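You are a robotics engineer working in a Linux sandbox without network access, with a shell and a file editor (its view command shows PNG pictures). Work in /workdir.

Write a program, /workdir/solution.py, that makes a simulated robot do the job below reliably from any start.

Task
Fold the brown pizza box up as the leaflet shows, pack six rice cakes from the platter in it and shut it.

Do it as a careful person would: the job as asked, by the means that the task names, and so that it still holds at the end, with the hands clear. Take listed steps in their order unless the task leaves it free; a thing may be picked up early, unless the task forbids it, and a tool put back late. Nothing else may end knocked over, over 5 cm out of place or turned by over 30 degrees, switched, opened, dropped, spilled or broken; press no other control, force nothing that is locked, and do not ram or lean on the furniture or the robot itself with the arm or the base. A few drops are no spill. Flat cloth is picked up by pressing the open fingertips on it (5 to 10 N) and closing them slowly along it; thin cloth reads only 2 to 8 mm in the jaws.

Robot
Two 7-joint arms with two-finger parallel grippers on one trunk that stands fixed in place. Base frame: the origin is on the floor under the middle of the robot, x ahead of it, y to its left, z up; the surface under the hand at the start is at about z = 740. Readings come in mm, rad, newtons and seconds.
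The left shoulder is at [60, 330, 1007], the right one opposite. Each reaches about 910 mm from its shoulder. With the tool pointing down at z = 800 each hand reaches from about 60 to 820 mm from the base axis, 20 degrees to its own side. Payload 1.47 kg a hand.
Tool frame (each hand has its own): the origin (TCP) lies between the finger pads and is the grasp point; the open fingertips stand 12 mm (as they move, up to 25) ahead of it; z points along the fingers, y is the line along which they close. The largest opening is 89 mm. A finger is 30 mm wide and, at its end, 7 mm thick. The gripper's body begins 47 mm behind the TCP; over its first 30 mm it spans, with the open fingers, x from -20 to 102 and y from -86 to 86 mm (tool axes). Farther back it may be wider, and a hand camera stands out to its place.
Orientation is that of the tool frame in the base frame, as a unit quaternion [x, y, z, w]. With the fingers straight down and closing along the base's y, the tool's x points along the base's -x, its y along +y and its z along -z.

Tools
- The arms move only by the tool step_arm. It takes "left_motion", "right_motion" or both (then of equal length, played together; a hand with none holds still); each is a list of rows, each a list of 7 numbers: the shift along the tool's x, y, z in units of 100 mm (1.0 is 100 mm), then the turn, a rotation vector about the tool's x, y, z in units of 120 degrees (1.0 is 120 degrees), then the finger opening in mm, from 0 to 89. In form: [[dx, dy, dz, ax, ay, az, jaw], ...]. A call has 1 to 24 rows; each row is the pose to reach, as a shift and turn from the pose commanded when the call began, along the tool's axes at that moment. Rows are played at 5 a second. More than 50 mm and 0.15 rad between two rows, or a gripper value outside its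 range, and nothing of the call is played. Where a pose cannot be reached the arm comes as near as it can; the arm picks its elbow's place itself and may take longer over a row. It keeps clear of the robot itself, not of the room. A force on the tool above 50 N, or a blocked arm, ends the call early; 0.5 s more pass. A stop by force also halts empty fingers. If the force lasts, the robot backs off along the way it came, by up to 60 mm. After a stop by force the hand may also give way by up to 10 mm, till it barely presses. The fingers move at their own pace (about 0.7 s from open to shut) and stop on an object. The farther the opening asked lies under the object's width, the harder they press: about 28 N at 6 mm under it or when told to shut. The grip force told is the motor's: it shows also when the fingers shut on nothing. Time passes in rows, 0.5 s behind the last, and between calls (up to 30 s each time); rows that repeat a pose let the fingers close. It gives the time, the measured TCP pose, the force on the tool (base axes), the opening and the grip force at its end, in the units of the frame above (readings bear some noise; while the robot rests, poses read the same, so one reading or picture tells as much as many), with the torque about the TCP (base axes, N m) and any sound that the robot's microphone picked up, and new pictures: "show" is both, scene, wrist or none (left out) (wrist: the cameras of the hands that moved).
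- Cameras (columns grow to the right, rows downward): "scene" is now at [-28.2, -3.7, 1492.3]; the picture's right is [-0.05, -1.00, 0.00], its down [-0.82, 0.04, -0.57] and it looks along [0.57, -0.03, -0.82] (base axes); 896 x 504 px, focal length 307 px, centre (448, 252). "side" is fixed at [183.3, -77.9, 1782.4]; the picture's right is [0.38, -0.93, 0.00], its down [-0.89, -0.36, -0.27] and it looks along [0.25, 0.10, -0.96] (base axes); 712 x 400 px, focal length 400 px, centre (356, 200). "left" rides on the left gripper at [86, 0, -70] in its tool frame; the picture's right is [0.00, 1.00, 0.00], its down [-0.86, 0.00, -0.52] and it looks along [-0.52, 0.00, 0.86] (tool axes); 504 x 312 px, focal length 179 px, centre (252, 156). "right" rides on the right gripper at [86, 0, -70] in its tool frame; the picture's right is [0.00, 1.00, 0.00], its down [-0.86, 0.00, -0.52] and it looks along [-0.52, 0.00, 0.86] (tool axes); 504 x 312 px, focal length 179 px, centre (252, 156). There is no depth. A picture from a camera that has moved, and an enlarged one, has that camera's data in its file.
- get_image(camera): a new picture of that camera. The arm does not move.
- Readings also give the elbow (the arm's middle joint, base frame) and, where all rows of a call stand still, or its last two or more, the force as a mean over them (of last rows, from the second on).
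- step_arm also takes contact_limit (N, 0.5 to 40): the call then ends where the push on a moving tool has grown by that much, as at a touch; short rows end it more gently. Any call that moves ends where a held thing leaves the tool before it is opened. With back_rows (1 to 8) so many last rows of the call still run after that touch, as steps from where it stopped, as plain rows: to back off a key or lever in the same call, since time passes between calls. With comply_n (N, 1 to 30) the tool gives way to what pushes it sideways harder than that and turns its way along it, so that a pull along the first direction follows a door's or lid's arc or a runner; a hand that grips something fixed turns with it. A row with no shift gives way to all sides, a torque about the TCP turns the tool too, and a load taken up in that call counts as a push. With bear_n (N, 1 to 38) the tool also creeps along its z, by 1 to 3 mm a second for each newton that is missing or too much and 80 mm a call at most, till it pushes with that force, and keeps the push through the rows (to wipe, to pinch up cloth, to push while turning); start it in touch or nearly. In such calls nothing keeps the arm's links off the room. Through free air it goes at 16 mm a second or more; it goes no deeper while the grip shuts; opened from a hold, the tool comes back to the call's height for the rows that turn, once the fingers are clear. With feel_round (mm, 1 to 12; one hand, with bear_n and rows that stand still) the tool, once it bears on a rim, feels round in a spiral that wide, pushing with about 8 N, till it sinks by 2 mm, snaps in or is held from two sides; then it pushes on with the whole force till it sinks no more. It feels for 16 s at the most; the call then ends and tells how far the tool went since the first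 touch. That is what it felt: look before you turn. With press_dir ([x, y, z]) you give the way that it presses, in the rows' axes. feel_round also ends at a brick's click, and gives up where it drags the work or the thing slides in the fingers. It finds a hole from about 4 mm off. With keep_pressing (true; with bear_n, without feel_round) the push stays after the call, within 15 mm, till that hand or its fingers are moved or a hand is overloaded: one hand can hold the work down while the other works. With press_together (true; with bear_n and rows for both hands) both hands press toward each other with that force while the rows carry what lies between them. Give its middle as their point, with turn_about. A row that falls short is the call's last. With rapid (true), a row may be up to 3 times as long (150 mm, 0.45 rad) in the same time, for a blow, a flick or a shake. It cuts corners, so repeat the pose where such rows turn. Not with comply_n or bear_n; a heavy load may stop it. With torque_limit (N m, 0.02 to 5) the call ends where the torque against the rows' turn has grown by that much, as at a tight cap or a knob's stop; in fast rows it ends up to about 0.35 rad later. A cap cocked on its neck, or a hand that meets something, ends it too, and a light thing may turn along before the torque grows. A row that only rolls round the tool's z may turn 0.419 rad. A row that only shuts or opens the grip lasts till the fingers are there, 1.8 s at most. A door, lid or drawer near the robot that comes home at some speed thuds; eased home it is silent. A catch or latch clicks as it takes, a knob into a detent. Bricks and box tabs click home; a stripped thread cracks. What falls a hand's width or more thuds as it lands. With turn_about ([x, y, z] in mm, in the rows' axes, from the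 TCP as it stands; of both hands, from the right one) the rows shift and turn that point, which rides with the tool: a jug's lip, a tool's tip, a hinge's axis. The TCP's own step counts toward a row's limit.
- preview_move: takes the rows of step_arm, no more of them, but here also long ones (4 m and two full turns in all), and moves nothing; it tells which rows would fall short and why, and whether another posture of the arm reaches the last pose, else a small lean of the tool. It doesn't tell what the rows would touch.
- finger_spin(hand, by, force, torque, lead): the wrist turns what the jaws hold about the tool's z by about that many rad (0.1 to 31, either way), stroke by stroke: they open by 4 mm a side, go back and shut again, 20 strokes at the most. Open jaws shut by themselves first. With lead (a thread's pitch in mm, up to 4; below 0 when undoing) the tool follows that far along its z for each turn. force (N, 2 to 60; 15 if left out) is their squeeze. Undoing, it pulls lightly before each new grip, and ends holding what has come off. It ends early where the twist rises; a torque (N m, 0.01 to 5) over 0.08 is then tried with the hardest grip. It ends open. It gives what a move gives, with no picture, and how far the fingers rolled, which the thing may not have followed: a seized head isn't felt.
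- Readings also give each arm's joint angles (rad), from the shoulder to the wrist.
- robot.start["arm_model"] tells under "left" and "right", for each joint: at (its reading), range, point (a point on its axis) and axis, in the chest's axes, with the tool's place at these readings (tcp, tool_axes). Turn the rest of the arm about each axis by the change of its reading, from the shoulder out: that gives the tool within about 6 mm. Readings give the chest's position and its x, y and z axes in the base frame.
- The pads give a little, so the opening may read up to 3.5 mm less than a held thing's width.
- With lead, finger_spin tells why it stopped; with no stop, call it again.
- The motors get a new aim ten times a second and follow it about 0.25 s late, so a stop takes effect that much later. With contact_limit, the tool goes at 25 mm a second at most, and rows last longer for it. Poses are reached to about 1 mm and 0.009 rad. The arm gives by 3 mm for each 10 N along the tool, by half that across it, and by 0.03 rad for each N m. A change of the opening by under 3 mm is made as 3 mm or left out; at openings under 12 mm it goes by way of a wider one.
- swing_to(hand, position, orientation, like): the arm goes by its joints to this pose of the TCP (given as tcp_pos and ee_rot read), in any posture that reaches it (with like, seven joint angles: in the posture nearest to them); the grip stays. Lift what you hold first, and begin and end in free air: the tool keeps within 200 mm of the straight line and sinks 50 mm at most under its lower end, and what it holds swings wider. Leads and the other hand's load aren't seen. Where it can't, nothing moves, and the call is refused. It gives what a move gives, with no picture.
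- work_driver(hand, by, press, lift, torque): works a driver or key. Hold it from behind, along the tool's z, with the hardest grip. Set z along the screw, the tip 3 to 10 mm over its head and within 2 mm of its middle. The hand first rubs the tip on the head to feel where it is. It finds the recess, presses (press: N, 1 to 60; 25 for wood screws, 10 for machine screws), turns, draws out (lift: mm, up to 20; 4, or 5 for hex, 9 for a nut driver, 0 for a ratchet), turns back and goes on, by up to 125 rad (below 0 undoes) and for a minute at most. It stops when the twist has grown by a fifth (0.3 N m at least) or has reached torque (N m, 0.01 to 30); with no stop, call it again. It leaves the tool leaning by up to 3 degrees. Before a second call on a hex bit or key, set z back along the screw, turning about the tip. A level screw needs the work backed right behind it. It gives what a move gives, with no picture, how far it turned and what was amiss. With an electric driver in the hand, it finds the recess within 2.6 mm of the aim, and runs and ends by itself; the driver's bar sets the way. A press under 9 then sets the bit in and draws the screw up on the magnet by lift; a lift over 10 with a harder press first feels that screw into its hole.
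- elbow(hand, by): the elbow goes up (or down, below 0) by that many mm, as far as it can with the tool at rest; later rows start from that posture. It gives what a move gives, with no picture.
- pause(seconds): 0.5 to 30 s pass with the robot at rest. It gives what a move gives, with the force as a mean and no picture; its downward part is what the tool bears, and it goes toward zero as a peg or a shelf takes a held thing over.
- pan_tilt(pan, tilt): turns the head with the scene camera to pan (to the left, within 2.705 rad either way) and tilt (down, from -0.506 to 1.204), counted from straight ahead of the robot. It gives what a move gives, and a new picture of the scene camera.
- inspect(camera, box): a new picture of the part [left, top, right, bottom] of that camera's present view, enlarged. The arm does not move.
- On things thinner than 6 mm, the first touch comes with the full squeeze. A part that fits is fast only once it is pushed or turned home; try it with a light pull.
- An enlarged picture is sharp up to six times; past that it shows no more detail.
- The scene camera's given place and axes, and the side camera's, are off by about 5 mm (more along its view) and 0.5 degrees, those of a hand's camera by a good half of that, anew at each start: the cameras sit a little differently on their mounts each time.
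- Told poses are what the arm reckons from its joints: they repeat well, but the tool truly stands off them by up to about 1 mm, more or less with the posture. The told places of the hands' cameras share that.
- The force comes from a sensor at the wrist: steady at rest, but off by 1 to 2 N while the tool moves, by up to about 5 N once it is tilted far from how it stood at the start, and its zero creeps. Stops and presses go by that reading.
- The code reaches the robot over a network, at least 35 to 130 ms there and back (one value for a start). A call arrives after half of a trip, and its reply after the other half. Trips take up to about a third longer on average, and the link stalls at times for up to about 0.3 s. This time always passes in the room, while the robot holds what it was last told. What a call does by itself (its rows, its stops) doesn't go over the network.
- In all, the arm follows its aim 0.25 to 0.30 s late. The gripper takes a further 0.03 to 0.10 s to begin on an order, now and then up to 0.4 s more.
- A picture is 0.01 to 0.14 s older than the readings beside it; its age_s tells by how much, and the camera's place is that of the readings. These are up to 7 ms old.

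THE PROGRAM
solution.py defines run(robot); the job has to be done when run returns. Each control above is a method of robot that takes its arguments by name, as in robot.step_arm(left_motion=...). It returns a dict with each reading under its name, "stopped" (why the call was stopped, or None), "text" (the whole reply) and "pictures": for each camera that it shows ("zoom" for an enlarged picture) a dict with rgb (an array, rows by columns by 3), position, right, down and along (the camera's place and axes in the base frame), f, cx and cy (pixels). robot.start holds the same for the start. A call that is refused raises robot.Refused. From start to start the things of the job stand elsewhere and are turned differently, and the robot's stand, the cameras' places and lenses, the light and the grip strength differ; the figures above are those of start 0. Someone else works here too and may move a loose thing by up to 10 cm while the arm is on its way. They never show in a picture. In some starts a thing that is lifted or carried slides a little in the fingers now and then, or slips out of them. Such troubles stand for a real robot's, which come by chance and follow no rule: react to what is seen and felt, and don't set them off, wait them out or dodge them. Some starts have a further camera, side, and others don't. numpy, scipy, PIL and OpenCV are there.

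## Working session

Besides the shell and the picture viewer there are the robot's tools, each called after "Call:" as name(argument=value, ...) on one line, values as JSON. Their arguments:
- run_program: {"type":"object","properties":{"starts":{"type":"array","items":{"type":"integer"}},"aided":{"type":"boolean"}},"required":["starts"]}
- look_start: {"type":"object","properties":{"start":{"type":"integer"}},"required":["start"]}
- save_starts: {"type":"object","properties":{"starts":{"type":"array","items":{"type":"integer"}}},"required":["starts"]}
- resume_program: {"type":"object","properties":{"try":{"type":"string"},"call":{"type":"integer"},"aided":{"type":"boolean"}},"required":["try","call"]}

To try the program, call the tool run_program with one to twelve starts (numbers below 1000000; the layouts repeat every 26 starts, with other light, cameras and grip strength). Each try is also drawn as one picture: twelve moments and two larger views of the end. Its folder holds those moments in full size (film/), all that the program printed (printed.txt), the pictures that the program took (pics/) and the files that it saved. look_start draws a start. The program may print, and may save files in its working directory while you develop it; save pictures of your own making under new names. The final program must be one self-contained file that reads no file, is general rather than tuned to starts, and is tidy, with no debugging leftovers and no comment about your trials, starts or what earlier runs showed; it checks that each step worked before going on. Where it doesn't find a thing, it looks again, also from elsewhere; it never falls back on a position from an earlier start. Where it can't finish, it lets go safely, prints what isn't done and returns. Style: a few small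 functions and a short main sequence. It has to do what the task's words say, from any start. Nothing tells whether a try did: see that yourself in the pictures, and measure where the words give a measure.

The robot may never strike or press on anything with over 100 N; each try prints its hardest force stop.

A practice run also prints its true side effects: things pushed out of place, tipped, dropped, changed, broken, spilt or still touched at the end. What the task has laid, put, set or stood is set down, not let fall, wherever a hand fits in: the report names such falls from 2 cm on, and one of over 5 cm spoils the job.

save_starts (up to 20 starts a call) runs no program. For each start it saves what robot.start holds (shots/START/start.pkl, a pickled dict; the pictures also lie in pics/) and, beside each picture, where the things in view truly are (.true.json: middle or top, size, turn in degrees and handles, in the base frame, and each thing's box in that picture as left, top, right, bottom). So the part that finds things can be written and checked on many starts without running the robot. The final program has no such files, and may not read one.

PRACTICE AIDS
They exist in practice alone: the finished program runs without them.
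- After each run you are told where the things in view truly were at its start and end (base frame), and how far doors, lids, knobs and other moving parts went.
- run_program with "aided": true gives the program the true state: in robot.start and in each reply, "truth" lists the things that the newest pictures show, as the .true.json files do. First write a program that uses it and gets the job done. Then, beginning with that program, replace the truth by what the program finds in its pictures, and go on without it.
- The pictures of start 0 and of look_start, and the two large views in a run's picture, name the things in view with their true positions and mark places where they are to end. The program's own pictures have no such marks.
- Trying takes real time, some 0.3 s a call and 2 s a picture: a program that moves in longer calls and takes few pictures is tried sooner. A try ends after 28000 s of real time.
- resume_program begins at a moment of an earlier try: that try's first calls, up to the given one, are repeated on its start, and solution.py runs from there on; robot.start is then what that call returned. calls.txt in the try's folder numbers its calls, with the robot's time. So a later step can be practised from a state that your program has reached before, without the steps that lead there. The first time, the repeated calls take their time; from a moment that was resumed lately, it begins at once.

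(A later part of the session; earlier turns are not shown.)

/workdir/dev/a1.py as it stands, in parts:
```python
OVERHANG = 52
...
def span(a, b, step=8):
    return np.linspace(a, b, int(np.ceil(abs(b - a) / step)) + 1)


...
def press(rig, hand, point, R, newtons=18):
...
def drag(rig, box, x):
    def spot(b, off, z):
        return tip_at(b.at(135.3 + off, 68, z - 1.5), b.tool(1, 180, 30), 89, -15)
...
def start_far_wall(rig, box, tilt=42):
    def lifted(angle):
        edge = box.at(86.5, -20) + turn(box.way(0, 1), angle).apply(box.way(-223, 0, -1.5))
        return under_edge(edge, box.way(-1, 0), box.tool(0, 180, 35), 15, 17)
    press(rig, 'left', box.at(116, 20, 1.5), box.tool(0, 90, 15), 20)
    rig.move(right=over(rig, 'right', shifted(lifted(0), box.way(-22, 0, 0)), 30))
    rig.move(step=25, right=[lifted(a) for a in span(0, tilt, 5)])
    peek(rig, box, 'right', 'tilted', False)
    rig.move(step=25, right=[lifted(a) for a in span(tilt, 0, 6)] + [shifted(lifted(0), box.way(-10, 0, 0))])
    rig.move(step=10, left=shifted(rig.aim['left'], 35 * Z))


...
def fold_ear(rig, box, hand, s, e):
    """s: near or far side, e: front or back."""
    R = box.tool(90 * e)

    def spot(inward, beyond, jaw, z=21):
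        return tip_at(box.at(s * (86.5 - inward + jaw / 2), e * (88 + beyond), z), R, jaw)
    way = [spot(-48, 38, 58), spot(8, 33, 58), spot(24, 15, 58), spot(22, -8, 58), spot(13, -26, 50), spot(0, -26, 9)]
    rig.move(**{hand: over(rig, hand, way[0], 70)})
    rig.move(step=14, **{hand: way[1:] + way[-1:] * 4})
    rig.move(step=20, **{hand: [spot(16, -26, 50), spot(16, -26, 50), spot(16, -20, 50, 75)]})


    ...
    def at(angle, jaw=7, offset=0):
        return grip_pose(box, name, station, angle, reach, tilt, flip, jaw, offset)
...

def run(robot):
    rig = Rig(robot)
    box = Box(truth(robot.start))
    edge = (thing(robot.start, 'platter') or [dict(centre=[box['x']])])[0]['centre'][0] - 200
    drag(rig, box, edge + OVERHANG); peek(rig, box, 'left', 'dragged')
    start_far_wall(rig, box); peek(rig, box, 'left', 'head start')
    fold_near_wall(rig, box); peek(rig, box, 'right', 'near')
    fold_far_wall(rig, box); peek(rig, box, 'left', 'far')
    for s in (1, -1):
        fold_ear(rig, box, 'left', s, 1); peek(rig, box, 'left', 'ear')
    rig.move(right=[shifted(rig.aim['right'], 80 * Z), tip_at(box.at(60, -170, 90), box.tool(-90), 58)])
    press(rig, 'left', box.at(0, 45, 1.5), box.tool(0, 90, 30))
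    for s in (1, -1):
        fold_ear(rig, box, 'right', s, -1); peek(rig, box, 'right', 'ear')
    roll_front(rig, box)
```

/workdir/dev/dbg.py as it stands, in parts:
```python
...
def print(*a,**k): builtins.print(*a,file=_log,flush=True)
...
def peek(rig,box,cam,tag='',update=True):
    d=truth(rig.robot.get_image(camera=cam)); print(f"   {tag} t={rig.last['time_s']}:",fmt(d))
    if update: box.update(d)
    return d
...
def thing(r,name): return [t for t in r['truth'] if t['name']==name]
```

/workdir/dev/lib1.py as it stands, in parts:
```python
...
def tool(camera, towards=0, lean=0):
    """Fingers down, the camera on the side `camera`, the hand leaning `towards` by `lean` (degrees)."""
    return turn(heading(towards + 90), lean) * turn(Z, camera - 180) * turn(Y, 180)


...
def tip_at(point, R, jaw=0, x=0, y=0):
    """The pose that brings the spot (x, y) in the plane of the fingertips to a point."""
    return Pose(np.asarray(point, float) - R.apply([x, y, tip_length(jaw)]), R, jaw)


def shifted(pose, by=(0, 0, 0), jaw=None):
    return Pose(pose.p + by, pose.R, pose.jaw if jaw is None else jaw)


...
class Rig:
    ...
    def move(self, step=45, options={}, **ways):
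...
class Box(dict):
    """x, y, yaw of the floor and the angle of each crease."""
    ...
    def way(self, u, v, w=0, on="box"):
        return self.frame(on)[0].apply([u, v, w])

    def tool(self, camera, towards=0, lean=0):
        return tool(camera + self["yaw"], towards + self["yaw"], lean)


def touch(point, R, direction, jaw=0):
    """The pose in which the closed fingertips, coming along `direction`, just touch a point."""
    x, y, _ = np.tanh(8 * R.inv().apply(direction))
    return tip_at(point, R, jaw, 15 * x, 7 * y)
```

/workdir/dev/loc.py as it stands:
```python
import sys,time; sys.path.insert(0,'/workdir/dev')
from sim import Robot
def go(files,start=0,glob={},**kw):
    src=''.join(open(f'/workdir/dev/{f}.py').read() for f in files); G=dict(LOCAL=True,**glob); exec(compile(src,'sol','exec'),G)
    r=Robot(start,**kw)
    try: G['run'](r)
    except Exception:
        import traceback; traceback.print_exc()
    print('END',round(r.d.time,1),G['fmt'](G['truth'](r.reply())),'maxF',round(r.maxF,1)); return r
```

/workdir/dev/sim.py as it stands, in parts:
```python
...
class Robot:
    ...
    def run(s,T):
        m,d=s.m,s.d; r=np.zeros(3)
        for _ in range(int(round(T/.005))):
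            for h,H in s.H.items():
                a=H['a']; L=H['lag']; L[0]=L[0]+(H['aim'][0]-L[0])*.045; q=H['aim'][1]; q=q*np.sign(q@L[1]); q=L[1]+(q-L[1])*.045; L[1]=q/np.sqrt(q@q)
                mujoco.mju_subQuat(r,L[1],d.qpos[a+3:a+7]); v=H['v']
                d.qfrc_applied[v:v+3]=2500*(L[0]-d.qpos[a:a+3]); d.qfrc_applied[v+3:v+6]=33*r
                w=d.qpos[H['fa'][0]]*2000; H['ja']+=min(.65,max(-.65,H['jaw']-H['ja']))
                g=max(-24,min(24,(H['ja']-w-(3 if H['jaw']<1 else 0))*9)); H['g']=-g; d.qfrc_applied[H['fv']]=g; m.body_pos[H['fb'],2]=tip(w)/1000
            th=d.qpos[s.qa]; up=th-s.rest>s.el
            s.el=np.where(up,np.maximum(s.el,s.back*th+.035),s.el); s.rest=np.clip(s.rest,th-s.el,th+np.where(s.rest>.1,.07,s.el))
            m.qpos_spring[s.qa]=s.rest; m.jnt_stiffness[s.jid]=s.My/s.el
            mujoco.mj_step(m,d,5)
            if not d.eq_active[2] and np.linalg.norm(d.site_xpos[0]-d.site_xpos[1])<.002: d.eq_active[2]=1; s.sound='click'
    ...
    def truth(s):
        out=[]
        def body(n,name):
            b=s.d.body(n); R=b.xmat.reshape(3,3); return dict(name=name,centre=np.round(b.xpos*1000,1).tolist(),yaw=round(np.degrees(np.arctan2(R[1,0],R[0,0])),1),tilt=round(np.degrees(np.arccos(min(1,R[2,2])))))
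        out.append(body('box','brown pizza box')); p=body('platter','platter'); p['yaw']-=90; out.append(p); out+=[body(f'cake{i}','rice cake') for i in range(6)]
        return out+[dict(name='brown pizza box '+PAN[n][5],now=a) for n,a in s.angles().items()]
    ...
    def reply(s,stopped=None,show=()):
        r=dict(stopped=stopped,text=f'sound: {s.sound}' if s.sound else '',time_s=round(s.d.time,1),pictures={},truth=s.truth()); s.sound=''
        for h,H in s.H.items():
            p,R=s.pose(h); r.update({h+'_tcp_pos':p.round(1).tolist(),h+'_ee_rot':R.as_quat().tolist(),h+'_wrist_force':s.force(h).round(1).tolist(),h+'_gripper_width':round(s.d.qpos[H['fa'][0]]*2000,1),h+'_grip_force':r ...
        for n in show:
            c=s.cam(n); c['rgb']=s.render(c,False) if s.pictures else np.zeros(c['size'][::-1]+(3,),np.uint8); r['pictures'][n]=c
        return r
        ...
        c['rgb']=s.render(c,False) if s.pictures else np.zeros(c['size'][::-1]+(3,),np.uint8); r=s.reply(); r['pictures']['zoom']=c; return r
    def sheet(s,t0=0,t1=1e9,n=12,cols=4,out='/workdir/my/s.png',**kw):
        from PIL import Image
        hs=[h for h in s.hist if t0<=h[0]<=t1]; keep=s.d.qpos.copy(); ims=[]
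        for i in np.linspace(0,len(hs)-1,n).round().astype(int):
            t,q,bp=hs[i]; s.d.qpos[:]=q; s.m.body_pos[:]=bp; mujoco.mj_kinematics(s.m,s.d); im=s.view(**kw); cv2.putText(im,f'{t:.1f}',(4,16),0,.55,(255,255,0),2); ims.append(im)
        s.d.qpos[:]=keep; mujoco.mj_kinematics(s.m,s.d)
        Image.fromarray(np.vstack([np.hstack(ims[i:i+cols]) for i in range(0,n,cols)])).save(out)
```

View /workdir/my/s.png

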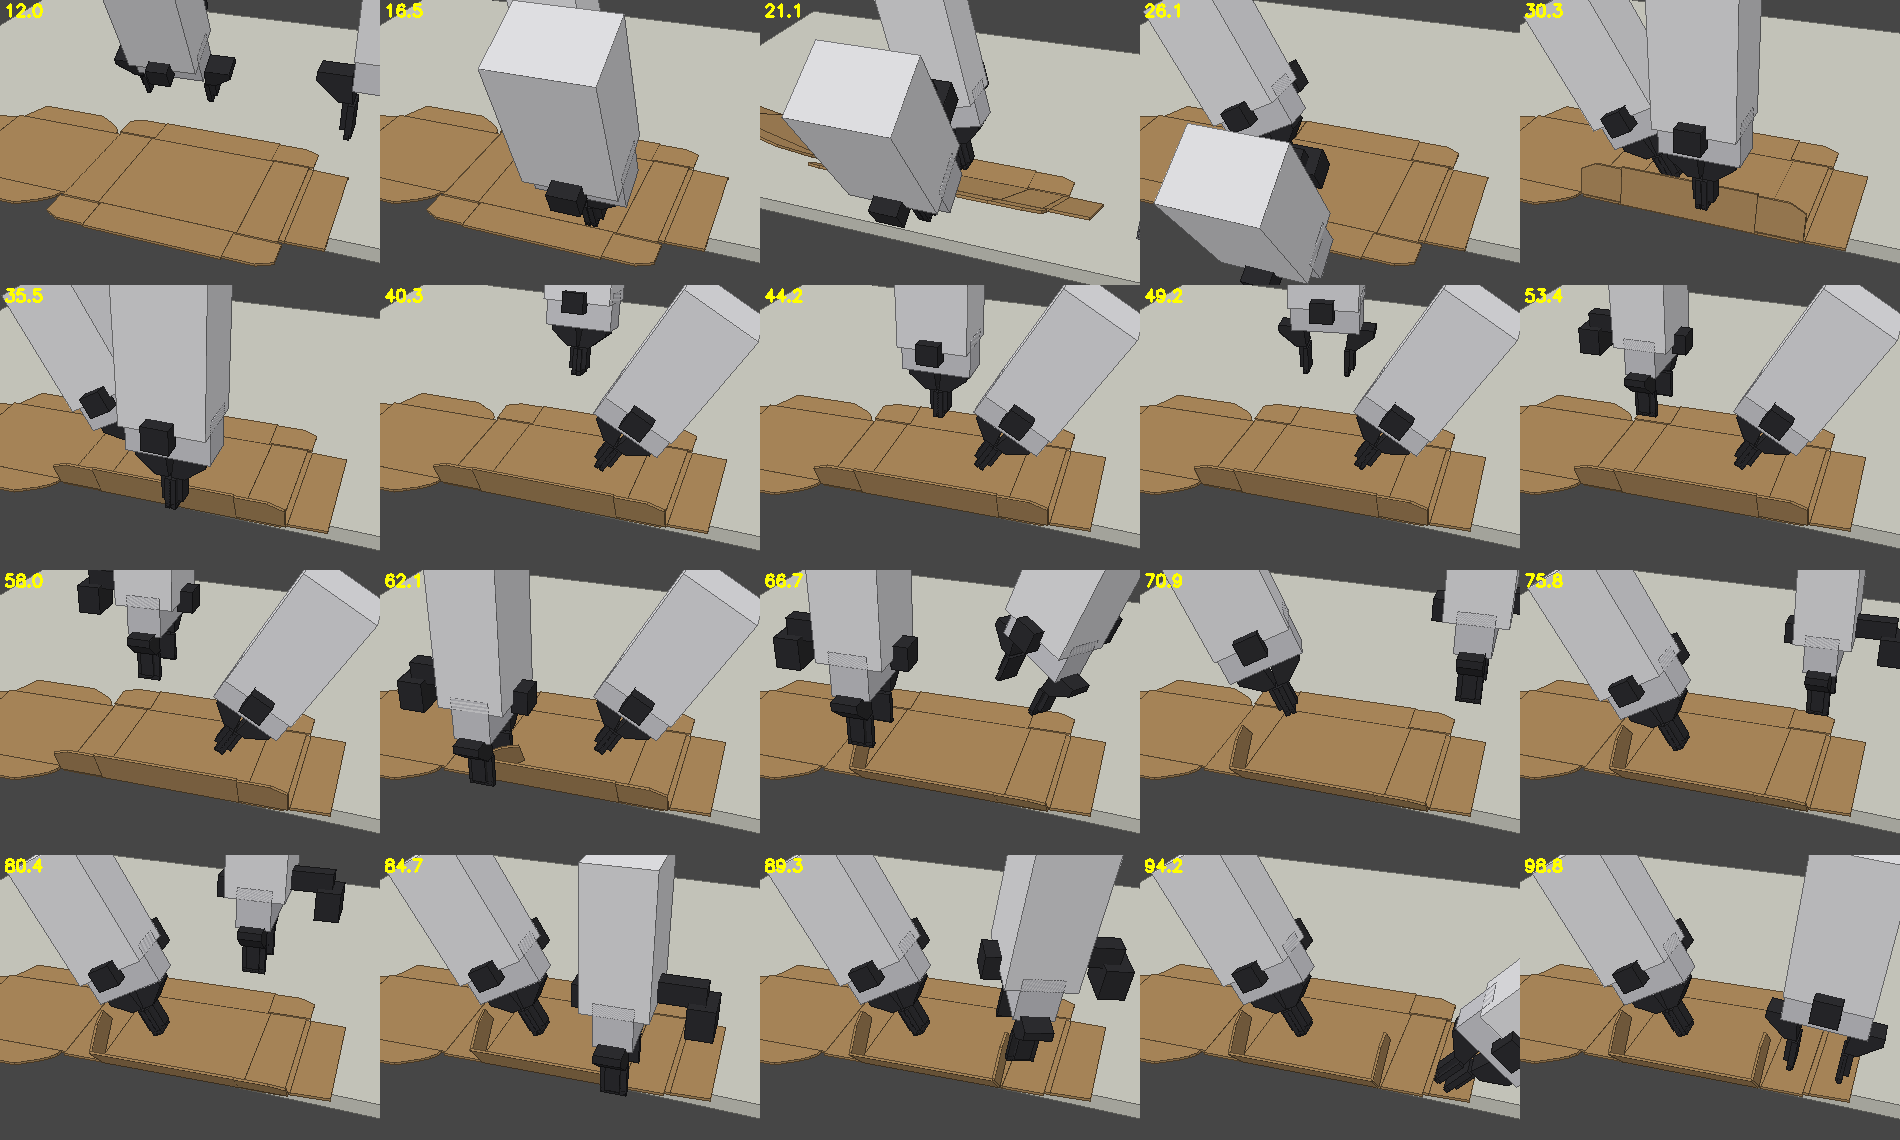

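```bash
cd /workdir/dev && python3 - <<'E'
s=open('sim.py').read()
s=s.replace("np.where(s.rest>.1,.07,s.el)","np.where(s.rest>.1,.12,s.el)")
s=s.replace("    def sheet(s,","""    def save(s): return (s.d.qpos.copy(),s.d.qvel.copy(),s.d.time,s.d.eq_active.copy(),s.rest.copy(),s.el.copy(),{h:{k:v for k,v in H.items() if k!='kin'} for h,H in s.H.items()})
    def load(s,S):
        s.d.qpos[:],s.d.qvel[:],s.d.time,s.d.eq_active[:],s.rest,s.el=S[:6]
        for h in s.H: s.H[h].update(S[6][h])
        s.run(.05); s.start=s.reply()
    def sheet(s,""")
open('sim.py','w').write(s)
s=open('a1.py').read()
s=s.replace("""    rig.move(step=25, right=[lifted(a) for a in span(tilt, 0, 6)] + [shifted(lifted(0), box.way(-10, 0, 0))])
""","""    angles = span(tilt, 0, 5)
    rig.move(step=25, right=[lifted(a) for a in angles] + [shifted(lifted(0), box.way(-10, 0, 0))],
             left=[touch(box.at(116, 20, 1.5 + np.interp(a, [0, 20, 32], [9, -1, -8])), rig.aim['left'].R, -Z) for a in angles])
""")
s=s.replace("spot(24, 15, 58), spot(22, -8, 58), spot(13, -26, 50), spot(0, -26, 9)]","spot(26, 15, 58), spot(30, -10, 58), spot(26, -22, 36), spot(8, -26, 9)]")
a=s.index("def run(robot)")
s=s[:a]+'''def back_ears(rig, box):
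    for s in (1, -1):
        fold_ear(rig, box, 'left', s, 1); peek(rig, box, 'left', 'ear')


def front_ears(rig, box):
    rig.move(right=[shifted(rig.aim['right'], 80 * Z), tip_at(box.at(60, -170, 90), box.tool(-90), 58)])
    press(rig, 'left', box.at(0, 45, 1.5), box.tool(0, 90, 30))
    for s in (1, -1):
        fold_ear(rig, box, 'right', s, -1); peek(rig, box, 'right', 'ear')


def pull(rig, box):
    edge = (thing(rig.robot.start, 'platter') or [dict(centre=[box['x']])])[0]['centre'][0] - 200
    drag(rig, box, edge + OVERHANG)


STEPS = [(pull, 'left'), (start_far_wall, 'left'), (fold_near_wall, 'right'), (fold_far_wall, 'left'), (back_ears, 'left'), (front_ears, 'right'), (roll_front, 'right')]
'''
open('a1.py','w').write(s)
open('main1.py','w').write('''

def run(robot):
    rig = Rig(robot)
    box = Box(truth(robot.start))
    first, last = globals().get('RANGE', (0, 99))
    if first:
        if globals().get('LOCAL'):
            rig.aim = robot.aims
        else:
            for cam in ('scene', 'left', 'right'): peek(rig, box, cam, 'resume')
    for i, (step, cam) in list(enumerate(STEPS))[first:last]:
        step(rig, box); peek(rig, box, cam, f'== {i} {step.__name__}')
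        if globals().get('LOCAL'): robot.keep(i + 1, rig.aim)
''')
open('loc.py','w').write('''import sys,time,pickle,os; sys.path.insert(0,'/workdir/dev')
from sim import Robot
def go(files,start=0,first=0,last=99,glob={},tag='',**kw):
    src=''.join(open(f'/workdir/dev/{f}.py').read() for f in files.split()); G=dict(LOCAL=True,RANGE=(first,last),**glob); exec(compile(src,'sol','exec'),G)
    r=Robot(start,**kw); os.makedirs('/tmp/ck',exist_ok=True)
    r.keep=lambda i,aim: pickle.dump((r.save(),{h:tuple(a) for h,a in aim.items()}),open(f'/tmp/ck/{start}_{i}{tag}.pkl','wb'))
    if first:
        S,aim=pickle.load(open(f'/tmp/ck/{start}_{first}{tag}.pkl','rb')); r.load(S); r.aims={h:G['Pose'](*a) for h,a in aim.items()}
    try: G['run'](r)
    except Exception:
        import traceback; traceback.print_exc()
    print('END',round(r.d.time,1),G['fmt'](G['truth'](r.reply())),'maxF',round(r.maxF,1),'near',round(r.near)); r.G=G; return r
''')
E
python3 -c "
from loc import *
r=go('lib1 dbg a1 main1',2)
r.sheet(r.d.time-9,999,az=180,el=10,n=12,at=[440,-20,770],f=1400)
" 2>&1 | cut -c1-170
```

```text
   == 0 pull t=11.7: x=506 y=117 yaw=-0.5
press left [ 0.   0.1 19.4]
   tilted t=20.2: x=527 y=117 yaw=-0.2 tilt=40 nS=7 fS=40 BW=12 LID=5 fW=7
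   == 1 start_far_wall t=24.4: x=508 y=117 yaw=-0.4 fS=18
press left [-0.   0.3 19. ]
   near max t=34.1: x=513 y=117 yaw=1.2 nS=136 fS=18 nFE=-7 nBE=-7
   == 2 fold_near_wall t=35.6: x=513 y=117 yaw=1.3 nS=66 fS=18
press right [ 0.  -0.3 18.9]
   far max t=47.4: x=512 y=117 yaw=1.6 nS=66 fS=132 fFE=-3 fBE=-3
   == 3 fold_far_wall t=48.9: x=512 y=117 yaw=1.6 nS=66 fS=64
   ear t=57.6: x=512 y=117 yaw=1.6 nS=66 fS=61 fBE=85
   ear t=65.4: x=512 y=117 yaw=1.6 nS=61 fS=61 nBE=85 fBE=85
   == 4 back_ears t=65.4: x=512 y=117 yaw=1.6 nS=61 fS=61 nBE=85 fBE=85
press left [-0.   0.3 19. ]
   ear t=80.7: x=511 y=117 yaw=1.5 nS=61 fS=60 fFE=82 nBE=85 fBE=85
   ear t=88.5: x=512 y=117 yaw=1.6 nS=60 fS=60 nFE=83 fFE=82 nBE=85 fBE=85
   == 5 front_ears t=88.5: x=512 y=117 yaw=1.6 nS=60 fS=60 nFE=83 fFE=82 nBE=85 fBE=85
   WT fork t=93.2: x=512 y=117 yaw=1.6 nS=60 fS=60 nFE=83 fFE=82 nBE=85 fBE=85
  [sim 96.7] rightl0 touches nFE 4.1 N
   WT max t=97.2: x=513 y=124 yaw=0.9 nS=65 fS=60 nFE=95 fFE=82 nBE=85 fBE=85
max r t=97.2 e=[ 0.7 -0.   3.3] F=[1.8 0.  8.1] w=6.8 g=0 
   top creased t=100.1: x=513 y=124 yaw=0.9 nS=60 fS=60 nFE=83 fFE=82 nBE=85 fBE=85
   == 6 roll_front t=100.1: x=513 y=124 yaw=0.9 nS=60 fS=60 nFE=83 fFE=82 nBE=85 fBE=85
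END 100.2 x=513 y=124 yaw=0.9 nS=60 fS=60 nFE=83 fFE=82 nBE=85 fBE=85 maxF 40.8 near 29
```

View /workdir/my/s.png

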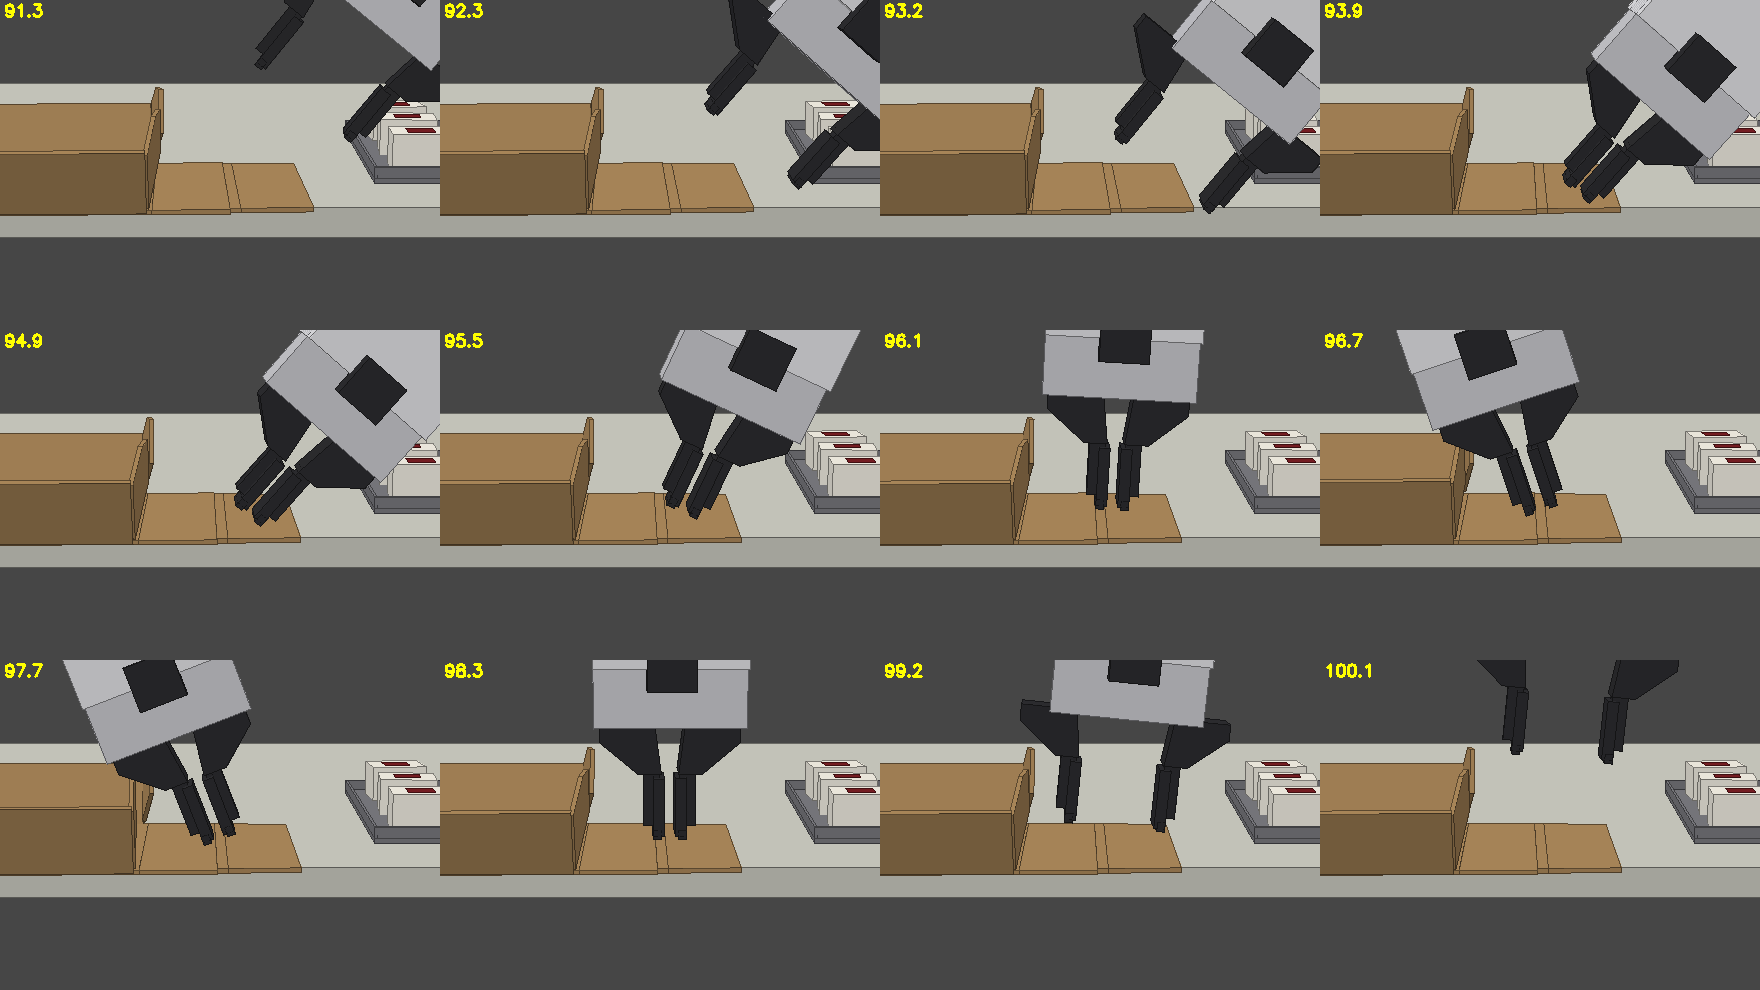

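```bash
cd /workdir/dev; ls; wc -l *.py; cat lib1.py
```

```text
a1.py
dbg.py
e1.py
e2.py
e3.py
e4.py
e5.py
e6.py
e7.py
e8.py
layouts.json
lib0.py
lib1.py
loc.py
main1.py
sim.py
t0.py
tools.py
x1.py
  150 a1.py
   21 dbg.py
   19 e1.py
   13 e2.py
   25 e3.py
   22 e4.py
   30 e5.py
   26 e6.py
   39 e7.py
   34 e8.py
  109 lib0.py
  152 lib1.py
   12 loc.py
   14 main1.py
  239 sim.py
    6 t0.py
   30 tools.py
   53 x1.py
  994 total
from collections import namedtuple
import cv2
import numpy as np
from scipy.spatial.transform import Rotation

X, Y, Z = np.eye(3)
HANDS = ("left", "right")
TABLE = 740.0
CARD = 3.0
Pose = namedtuple("Pose", "p R jaw")


def vec(*values):
    return np.array(values, float)


def turn(axis, degrees):
    return Rotation.from_rotvec(np.asarray(axis, float) * np.radians(degrees))


def heading(degrees):
    return turn(Z, degrees).apply(X)


def tool(camera, towards=0, lean=0):
    """Fingers down, the camera on the side `camera`, the hand leaning `towards` by `lean` (degrees)."""
    return turn(heading(towards + 90), lean) * turn(Z, camera - 180) * turn(Y, 180)


def tip_length(jaw):
    return np.interp(jaw, [0, 15, 30, 45, 60, 75, 89], [24.2, 24.9, 24.8, 23.4, 20.7, 17, 12.1])


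def tip_at(point, R, jaw=0, x=0, y=0):
    """The pose that brings the spot (x, y) in the plane of the fingertips to a point."""
    return Pose(np.asarray(point, float) - R.apply([x, y, tip_length(jaw)]), R, jaw)


def shifted(pose, by=(0, 0, 0), jaw=None):
    return Pose(pose.p + by, pose.R, pose.jaw if jaw is None else jaw)


def between(a, b, step):
    spin = (a.R.inv() * b.R).as_rotvec()
    n = max(1, int(np.ceil(max(np.linalg.norm(b.p - a.p) / step, np.linalg.norm(spin) / 0.145))))
    return [Pose(a.p + (b.p - a.p) * k / n, a.R * Rotation.from_rotvec(spin * k / n), b.jaw) for k in range(1, n + 1)]


class Rig:
    def __init__(self, robot):
        self.robot, self.last = robot, robot.start
        self.aim = {hand: self.pose(hand) for hand in HANDS}

    def pose(self, hand):
        r = self.last
        return Pose(vec(*r[hand + "_tcp_pos"]), Rotation.from_quat(r[hand + "_ee_rot"]), min(89, max(0, r[hand + "_gripper_width"])))

    def force(self, hand):
        return vec(*self.last[hand + "_wrist_force"])

    def move(self, step=45, options={}, **ways):
        paths = {}
        for hand, way in ways.items():
            way = [self.aim[hand]] + ([way] if isinstance(way, Pose) else list(way))
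            paths[hand] = [pose for a, b in zip(way, way[1:]) for pose in between(a, b, step)]
        length = max(map(len, paths.values()))
        for start in range(0, length, 24):
            rows = {}
            for hand, path in paths.items():
                part = (path + path[-1:] * length)[start:min(length, start + 24)]
                p, back = self.aim[hand].p, self.aim[hand].R.inv()
                rows[hand + "_motion"] = [[*back.apply(q.p - p) / 100, *(back * q.R).as_rotvec() / np.radians(120), float(q.jaw)] for q in part]
                self.aim[hand] = part[-1]
            self.last = self.robot.step_arm(**rows, **options)
            short = [hand for hand in paths if np.linalg.norm(self.pose(hand).p - self.aim[hand].p) > 4 + 0.8 * np.linalg.norm(self.force(hand))]
            if self.last["stopped"] or short:
                print('SHORT/STOP', short, self.last["stopped"], [self.pose(h).p - self.aim[h].p for h in paths], extra(self.last))
                for hand in paths:
                    self.aim[hand] = self.pose(hand)._replace(jaw=self.aim[hand].jaw)
                return False
        return True

    def swing(self, hand, pose):
        side = 1 if hand == "left" else -1
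        bearing = np.arctan2(pose.p[1] - 330 * side, pose.p[0] - 60)
        camera = turn(Z, -np.degrees(bearing)).apply(pose.R.apply(X))
        like = [-side * bearing, 0, 0, 1.7, 0, 1.4, np.arctan2(camera[1], camera[0])]
        self.last = self.robot.swing_to(hand=hand, position=pose.p.tolist(), orientation=pose.R.as_quat().tolist(), like=[float(q) for q in like])
        self.aim[hand] = pose._replace(jaw=self.aim[hand].jaw)


def mirrored(outline):
    return [(-u, v) for u, v in outline]


def both(outline):
    return outline + mirrored(outline)[::-1]


SIDE = [(86.5, -88), (136.5, -88), (136.5, 88), (86.5, 88)]
FRONT_EAR = [(89.5, -88), (134, -88), (134, -127), (124, -147), (89.5, -147)]
BACK_EAR = [(89.5, 88), (134, 88), (134, 124), (124, 144), (89.5, 144)]
WING = [(82, 147.5), (90.5, 149.7), (98.5, 155.5), (107.5, 165.7), (116, 179), (124, 192), (124, 289), (82, 305)]
Panel = namedtuple("Panel", "parent pivot axis outline")
PANELS = {
    "box": Panel(None, None, None, both([(86.5, -91.5), (86.5, 91.5)])),
    "nS": Panel("box", -86.5 * X, Y, mirrored(SIDE)),
    "fS": Panel("box", 86.5 * X, -Y, SIDE),
    "nFE": Panel("nS", -88 * Y, -X, mirrored(FRONT_EAR)),
    "fFE": Panel("fS", -88 * Y, -X, FRONT_EAR),
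    "nBE": Panel("nS", 88 * Y, X, mirrored(BACK_EAR)),
    "fBE": Panel("fS", 88 * Y, X, BACK_EAR),
    "FW": Panel("box", -91.5 * Y, -X, both([(87, -91.5), (87, -141.5)])),
    "WT": Panel("FW", -141.5 * Y, -X, both([(83, -141.5), (83, -148.5)])),
    "IW": Panel("WT", -148.5 * Y, -X, both([(83, -148.5), (81, -195.5)])),
    "BW": Panel("box", 91.5 * Y, X, both([(86.5, 91.5), (86.5, 141.5)])),
    "LID": Panel("BW", 141.5 * Y, X, both([(82, 141.5), (82, 314)])),
    "nW": Panel("LID", -82 * X, Y, mirrored(WING)),
    "fW": Panel("LID", 82 * X, -Y, WING),
    "FL": Panel("LID", 314 * Y, X, both([(77, 314), (65.5, 354)])),
}


class Box(dict):
    """x, y, yaw of the floor and the angle of each crease."""

    def but(self, **changes):
        return Box(self, **changes)

    def frame(self, name):
        panel = PANELS[name]
        if panel.parent is None:
            return turn(Z, self["yaw"]), vec(self["x"], self["y"], TABLE + CARD / 2)
        R, t = self.frame(panel.parent)
        fold = turn(panel.axis, self.get(name, 0))
        return R * fold, t + R.apply(panel.pivot - fold.apply(panel.pivot))

    def at(self, u, v, w=0, on="box"):
        R, t = self.frame(on)
        return R.apply([u, v, w]) + t

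    def way(self, u, v, w=0, on="box"):
        return self.frame(on)[0].apply([u, v, w])

    def tool(self, camera, towards=0, lean=0):
        return tool(camera + self["yaw"], towards + self["yaw"], lean)


def touch(point, R, direction, jaw=0):
    """The pose in which the closed fingertips, coming along `direction`, just touch a point."""
    x, y, _ = np.tanh(8 * R.inv().apply(direction))
    return tip_at(point, R, jaw, 15 * x, 7 * y)
```

```bash
cd /workdir/dev; cat dbg.py; cat a1.py; cat main1.py; cat loc.py
```

```text
import builtins
np.set_printoptions(precision=1, suppress=True, linewidth=200)
_log=open('log.txt','w') if not globals().get('LOCAL') else None
def print(*a,**k): builtins.print(*a,file=_log,flush=True)
SHORT={'left side':'nS','right side':'fS','left front ear':'nFE','right front ear':'fFE','left back ear':'nBE','right back ear':'fBE','front wall':'FW','wall top':'WT','inner wall':'IW','back wall':'BW','lid':'LID','lid flap':'FL','left lid wing':'nW','right lid wing':'fW'}
def extra(r): return [l[:260] for l in r['text'].split('\n') if l and not l.startswith(('time_s','left_','right_','chest','head','left joints','right joints','stopped'))] or ''
def truth(r):
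    d={}
    for t in r.get('truth',[]):
        if t['name']=='brown pizza box': d.update(x=t['centre'][0],y=t['centre'][1],yaw=t['yaw'],tilt=t['tilt'])
        elif t['name'].startswith('brown') and 'now' in t: d[SHORT[t['name'][16:]]]=t['now']
    return d
def fmt(d): return ' '.join(f'{k}={v:.0f}' if k!='yaw' else f'yaw={v:.1f}' for k,v in d.items() if abs(v)>1.5 or k=='yaw')
def peek(rig,box,cam,tag='',update=True):
    d=truth(rig.robot.get_image(camera=cam)); print(f"   {tag} t={rig.last['time_s']}:",fmt(d))
    if update: box.update(d)
    return d
def brief(rig,tag,*hands):
    for h in hands: print(f"{tag} {h[0]} t={rig.last['time_s']} e={rig.pose(h).p-rig.aim[h].p} F={rig.force(h)} w={rig.last[h+'_gripper_width']} g={rig.last[h+'_grip_force']}",extra(rig.last))
def thing(r,name): return [t for t in r['truth'] if t['name']==name]

OVERHANG = 52


def unit(v):
    return v / np.linalg.norm(v)


def span(a, b, step=8):
    return np.linspace(a, b, int(np.ceil(abs(b - a) / step)) + 1)


def over(rig, hand, pose, height=80):
    """The way up to a clear height, across, and down to a pose."""
    start = rig.aim[hand]
    lift = [shifted(q, Z * max(0, TABLE + height + 25 - q.p[2])) for q in (start, pose)]
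    return [lift[0], lift[1], pose]


def press(rig, hand, point, R, newtons=18):
    rig.move(**{hand: over(rig, hand, touch(point + 8 * Z, R, -Z), 65)})
    free = rig.force(hand)
    rig.move(step=6, **{hand: touch(point - 8 * Z, R, -Z)})
    missing = newtons - (rig.force(hand) - free)[2]
    if missing > 3:
        rig.move(step=6, **{hand: shifted(rig.aim[hand], -Z * min(10, missing / 1.8))})
    print('press', hand, rig.force(hand) - free)


def drag(rig, box, x):
    def spot(b, off, z):
        return tip_at(b.at(135.3 + off, 68, z - 1.5), b.tool(1, 180, 30), 89, -15)
    goal = box.but(x=x, yaw=0)
    rig.swing('left', spot(box, 15, 60))
    rig.swing('right', Pose(vec(x - 60, box['y'] - 250, 900), tool(0), 0))
    rig.move(step=15, left=spot(box, 15, -1))
    rig.move(step=20, left=[spot(goal, 0, -1), spot(goal, 8, 0), spot(goal, 8, 40)])
    box.update(goal)


def under_edge(edge, radial, R, x, depth):
    """The closed fingers behind a panel's free edge, their corner `depth` below it."""
    along = -R.apply(Z)
    return tip_at(edge - depth * (along if radial[2] < along[2] and radial[:2] @ along[:2] >= 0 else radial), R, 0, x)


def wall_pose(box, s, angle, lean, v, depth=14):
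    name = "nS" if s < 0 else "fS"
    b = box.but(**{name: angle})
    R = box.tool(0, 90 - 90 * s, np.interp(angle, [90 - lean, 90], [lean, 0]))
    return under_edge(b.at(136.5 * s, v, -1.5, name), b.way(s, 0, 0, name), R, -15 * s, depth)


def start_far_wall(rig, box, tilt=42):
    def lifted(angle):
        edge = box.at(86.5, -20) + turn(box.way(0, 1), angle).apply(box.way(-223, 0, -1.5))
        return under_edge(edge, box.way(-1, 0), box.tool(0, 180, 35), 15, 17)
    press(rig, 'left', box.at(116, 20, 1.5), box.tool(0, 90, 15), 20)
    rig.move(right=over(rig, 'right', shifted(lifted(0), box.way(-22, 0, 0)), 30))
    rig.move(step=25, right=[lifted(a) for a in span(0, tilt, 5)])
    peek(rig, box, 'right', 'tilted', False)
    angles = span(tilt, 0, 5)
    rig.move(step=25, right=[lifted(a) for a in angles] + [shifted(lifted(0), box.way(-10, 0, 0))],
             left=[touch(box.at(116, 20, 1.5 + np.interp(a, [0, 20, 32], [9, -1, -8])), rig.aim['left'].R, -Z) for a in angles])
    rig.move(step=10, left=shifted(rig.aim['left'], 35 * Z))


def fold_near_wall(rig, box):
    press(rig, 'left', box.at(-10, 50, 1.5), box.tool(0, 90, 30))
    way = [wall_pose(box, -1, a, 35, -30) for a in span(0, 140)]
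    rig.move(right=[shifted(way[0], box.way(-6, 0))] + way + way[-1:] * 8)
    peek(rig, box, 'right', 'near max', False)
    rig.move(right=[wall_pose(box, -1, a, 35, -30, 8) for a in (125, 110, 95)] + [shifted(wall_pose(box, -1, 60, 0, -30), box.way(-5, 0, 10))])


def fold_far_wall(rig, box):
    rig.move(left=over(rig, 'left', shifted(wall_pose(box, 1, 20, 12, 40), box.way(15, 0, 60))))
    press(rig, 'right', box.at(15, -45, 1.5), box.tool(0, -90, 30))
    way = [wall_pose(box, 1, a, 12, 40, 12) for a in span(18, 140)]
    rig.move(step=20, left=[shifted(way[0], box.way(15, 0)), way[0]] + way[1:] + way[-1:] * 8)
    peek(rig, box, 'left', 'far max', False)
    rig.move(left=[wall_pose(box, 1, a, 12, 40, 8) for a in (125, 110, 95)] + [shifted(wall_pose(box, 1, 60, 0, 40), box.way(5, 0, 10))])


def fold_ear(rig, box, hand, s, e):
    """s: near or far side, e: front or back."""
    R = box.tool(90 * e)

    def spot(inward, beyond, jaw, z=21):
        return tip_at(box.at(s * (86.5 - inward + jaw / 2), e * (88 + beyond), z), R, jaw)
    way = [spot(-48, 38, 58), spot(8, 33, 58), spot(26, 15, 58), spot(30, -10, 58), spot(26, -22, 36), spot(8, -26, 9)]
    rig.move(**{hand: over(rig, hand, way[0], 70)})
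    rig.move(step=14, **{hand: way[1:] + way[-1:] * 4})
    rig.move(step=20, **{hand: [spot(16, -26, 50), spot(16, -26, 50), spot(16, -20, 50, 75)]})


def grip_pose(box, name, station, angle, reach, tilt, flip, jaw=0, offset=0):
    """Jaws on both faces of a panel that stands at `angle`, the tips `reach` from its crease."""
    b, panel = box.but(**{name: angle}), PANELS[name]
    normal, axis = b.way(0, 0, 1, name), b.way(*panel.axis, on=name)
    radial = np.cross(normal, axis)
    z = -turn(normal, tilt).apply(radial)
    R = Rotation.from_matrix(np.column_stack([np.cross(flip * normal, z), flip * normal, z]))
    point = b.at(*(panel.pivot + station * np.abs(panel.axis)), on=name) + reach * radial + offset * normal
    return Pose(point - 24.2 * z, R, jaw)


def crease(rig, hand, box, name, station, first, last, reach, tilt, flip, dwell=0, back=None):
    def at(angle, jaw=7, offset=0):
        return grip_pose(box, name, station, angle, reach, tilt, flip, jaw, offset)
    start = at(first, 64, -16)
    away = shifted(start, -45 * start.R.apply(Z))
    rig.move(**{hand: over(rig, hand, away, back or 60)})
    rig.move(step=20, **{hand: start})
    peek(rig, box, hand, name + ' fork', False)
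    rig.move(step=5, **{hand: at(first)})
    rig.move(**{hand: [at(a) for a in span(first, last)] + [at(last)] * dwell})
    peek(rig, box, hand, name + ' max', False)
    brief(rig, 'max', hand)
    rest = 0.5 * last + 25
    end = at(rest, 50)
    rig.move(step=20, **{hand: [at(a) for a in span(last, rest)] + [end, end, shifted(end, -50 * end.R.apply(Z))]})


def roll_front(rig, box):
    crease(rig, 'right', box.but(FW=4), "WT", -72, 45, 110, 18, 0, -1)
    peek(rig, box, 'right', 'top creased')
    def spot(v, z, jaw, lean):
        return tip_at(box.at(0, v, z), box.tool(0, -90, lean), jaw, 0, -jaw / 2)
    return spot


def back_ears(rig, box):
    for s in (1, -1):
        fold_ear(rig, box, 'left', s, 1); peek(rig, box, 'left', 'ear')


def front_ears(rig, box):
    rig.move(right=[shifted(rig.aim['right'], 80 * Z), tip_at(box.at(60, -170, 90), box.tool(-90), 58)])
    press(rig, 'left', box.at(0, 45, 1.5), box.tool(0, 90, 30))
    for s in (1, -1):
        fold_ear(rig, box, 'right', s, -1); peek(rig, box, 'right', 'ear')


def pull(rig, box):
    edge = (thing(rig.robot.start, 'platter') or [dict(centre=[box['x']])])[0]['centre'][0] - 200
    drag(rig, box, edge + OVERHANG)


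STEPS = [(pull, 'left'), (start_far_wall, 'left'), (fold_near_wall, 'right'), (fold_far_wall, 'left'), (back_ears, 'left'), (front_ears, 'right'), (roll_front, 'right')]


def run(robot):
    rig = Rig(robot)
    box = Box(truth(robot.start))
    first, last = globals().get('RANGE', (0, 99))
    if first:
        if globals().get('LOCAL'):
            rig.aim = robot.aims
        else:
            for cam in ('scene', 'left', 'right'): peek(rig, box, cam, 'resume')
    for i, (step, cam) in list(enumerate(STEPS))[first:last]:
        step(rig, box); peek(rig, box, cam, f'== {i} {step.__name__}')
        if globals().get('LOCAL'): robot.keep(i + 1, rig.aim)
import sys,time,pickle,os; sys.path.insert(0,'/workdir/dev')
from sim import Robot
def go(files,start=0,first=0,last=99,glob={},tag='',**kw):
    src=''.join(open(f'/workdir/dev/{f}.py').read() for f in files.split()); G=dict(LOCAL=True,RANGE=(first,last),**glob); exec(compile(src,'sol','exec'),G)
    r=Robot(start,**kw); os.makedirs('/tmp/ck',exist_ok=True)
    r.keep=lambda i,aim: pickle.dump((r.save(),{h:tuple(a) for h,a in aim.items()}),open(f'/tmp/ck/{start}_{i}{tag}.pkl','wb'))
    if first:
        S,aim=pickle.load(open(f'/tmp/ck/{start}_{first}{tag}.pkl','rb')); r.load(S); r.aims={h:G['Pose'](*a) for h,a in aim.items()}
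    try: G['run'](r)
    except Exception:
        import traceback; traceback.print_exc()
    print('END',round(r.d.time,1),G['fmt'](G['truth'](r.reply())),'maxF',round(r.maxF,1),'near',round(r.near)); r.G=G; return r
```

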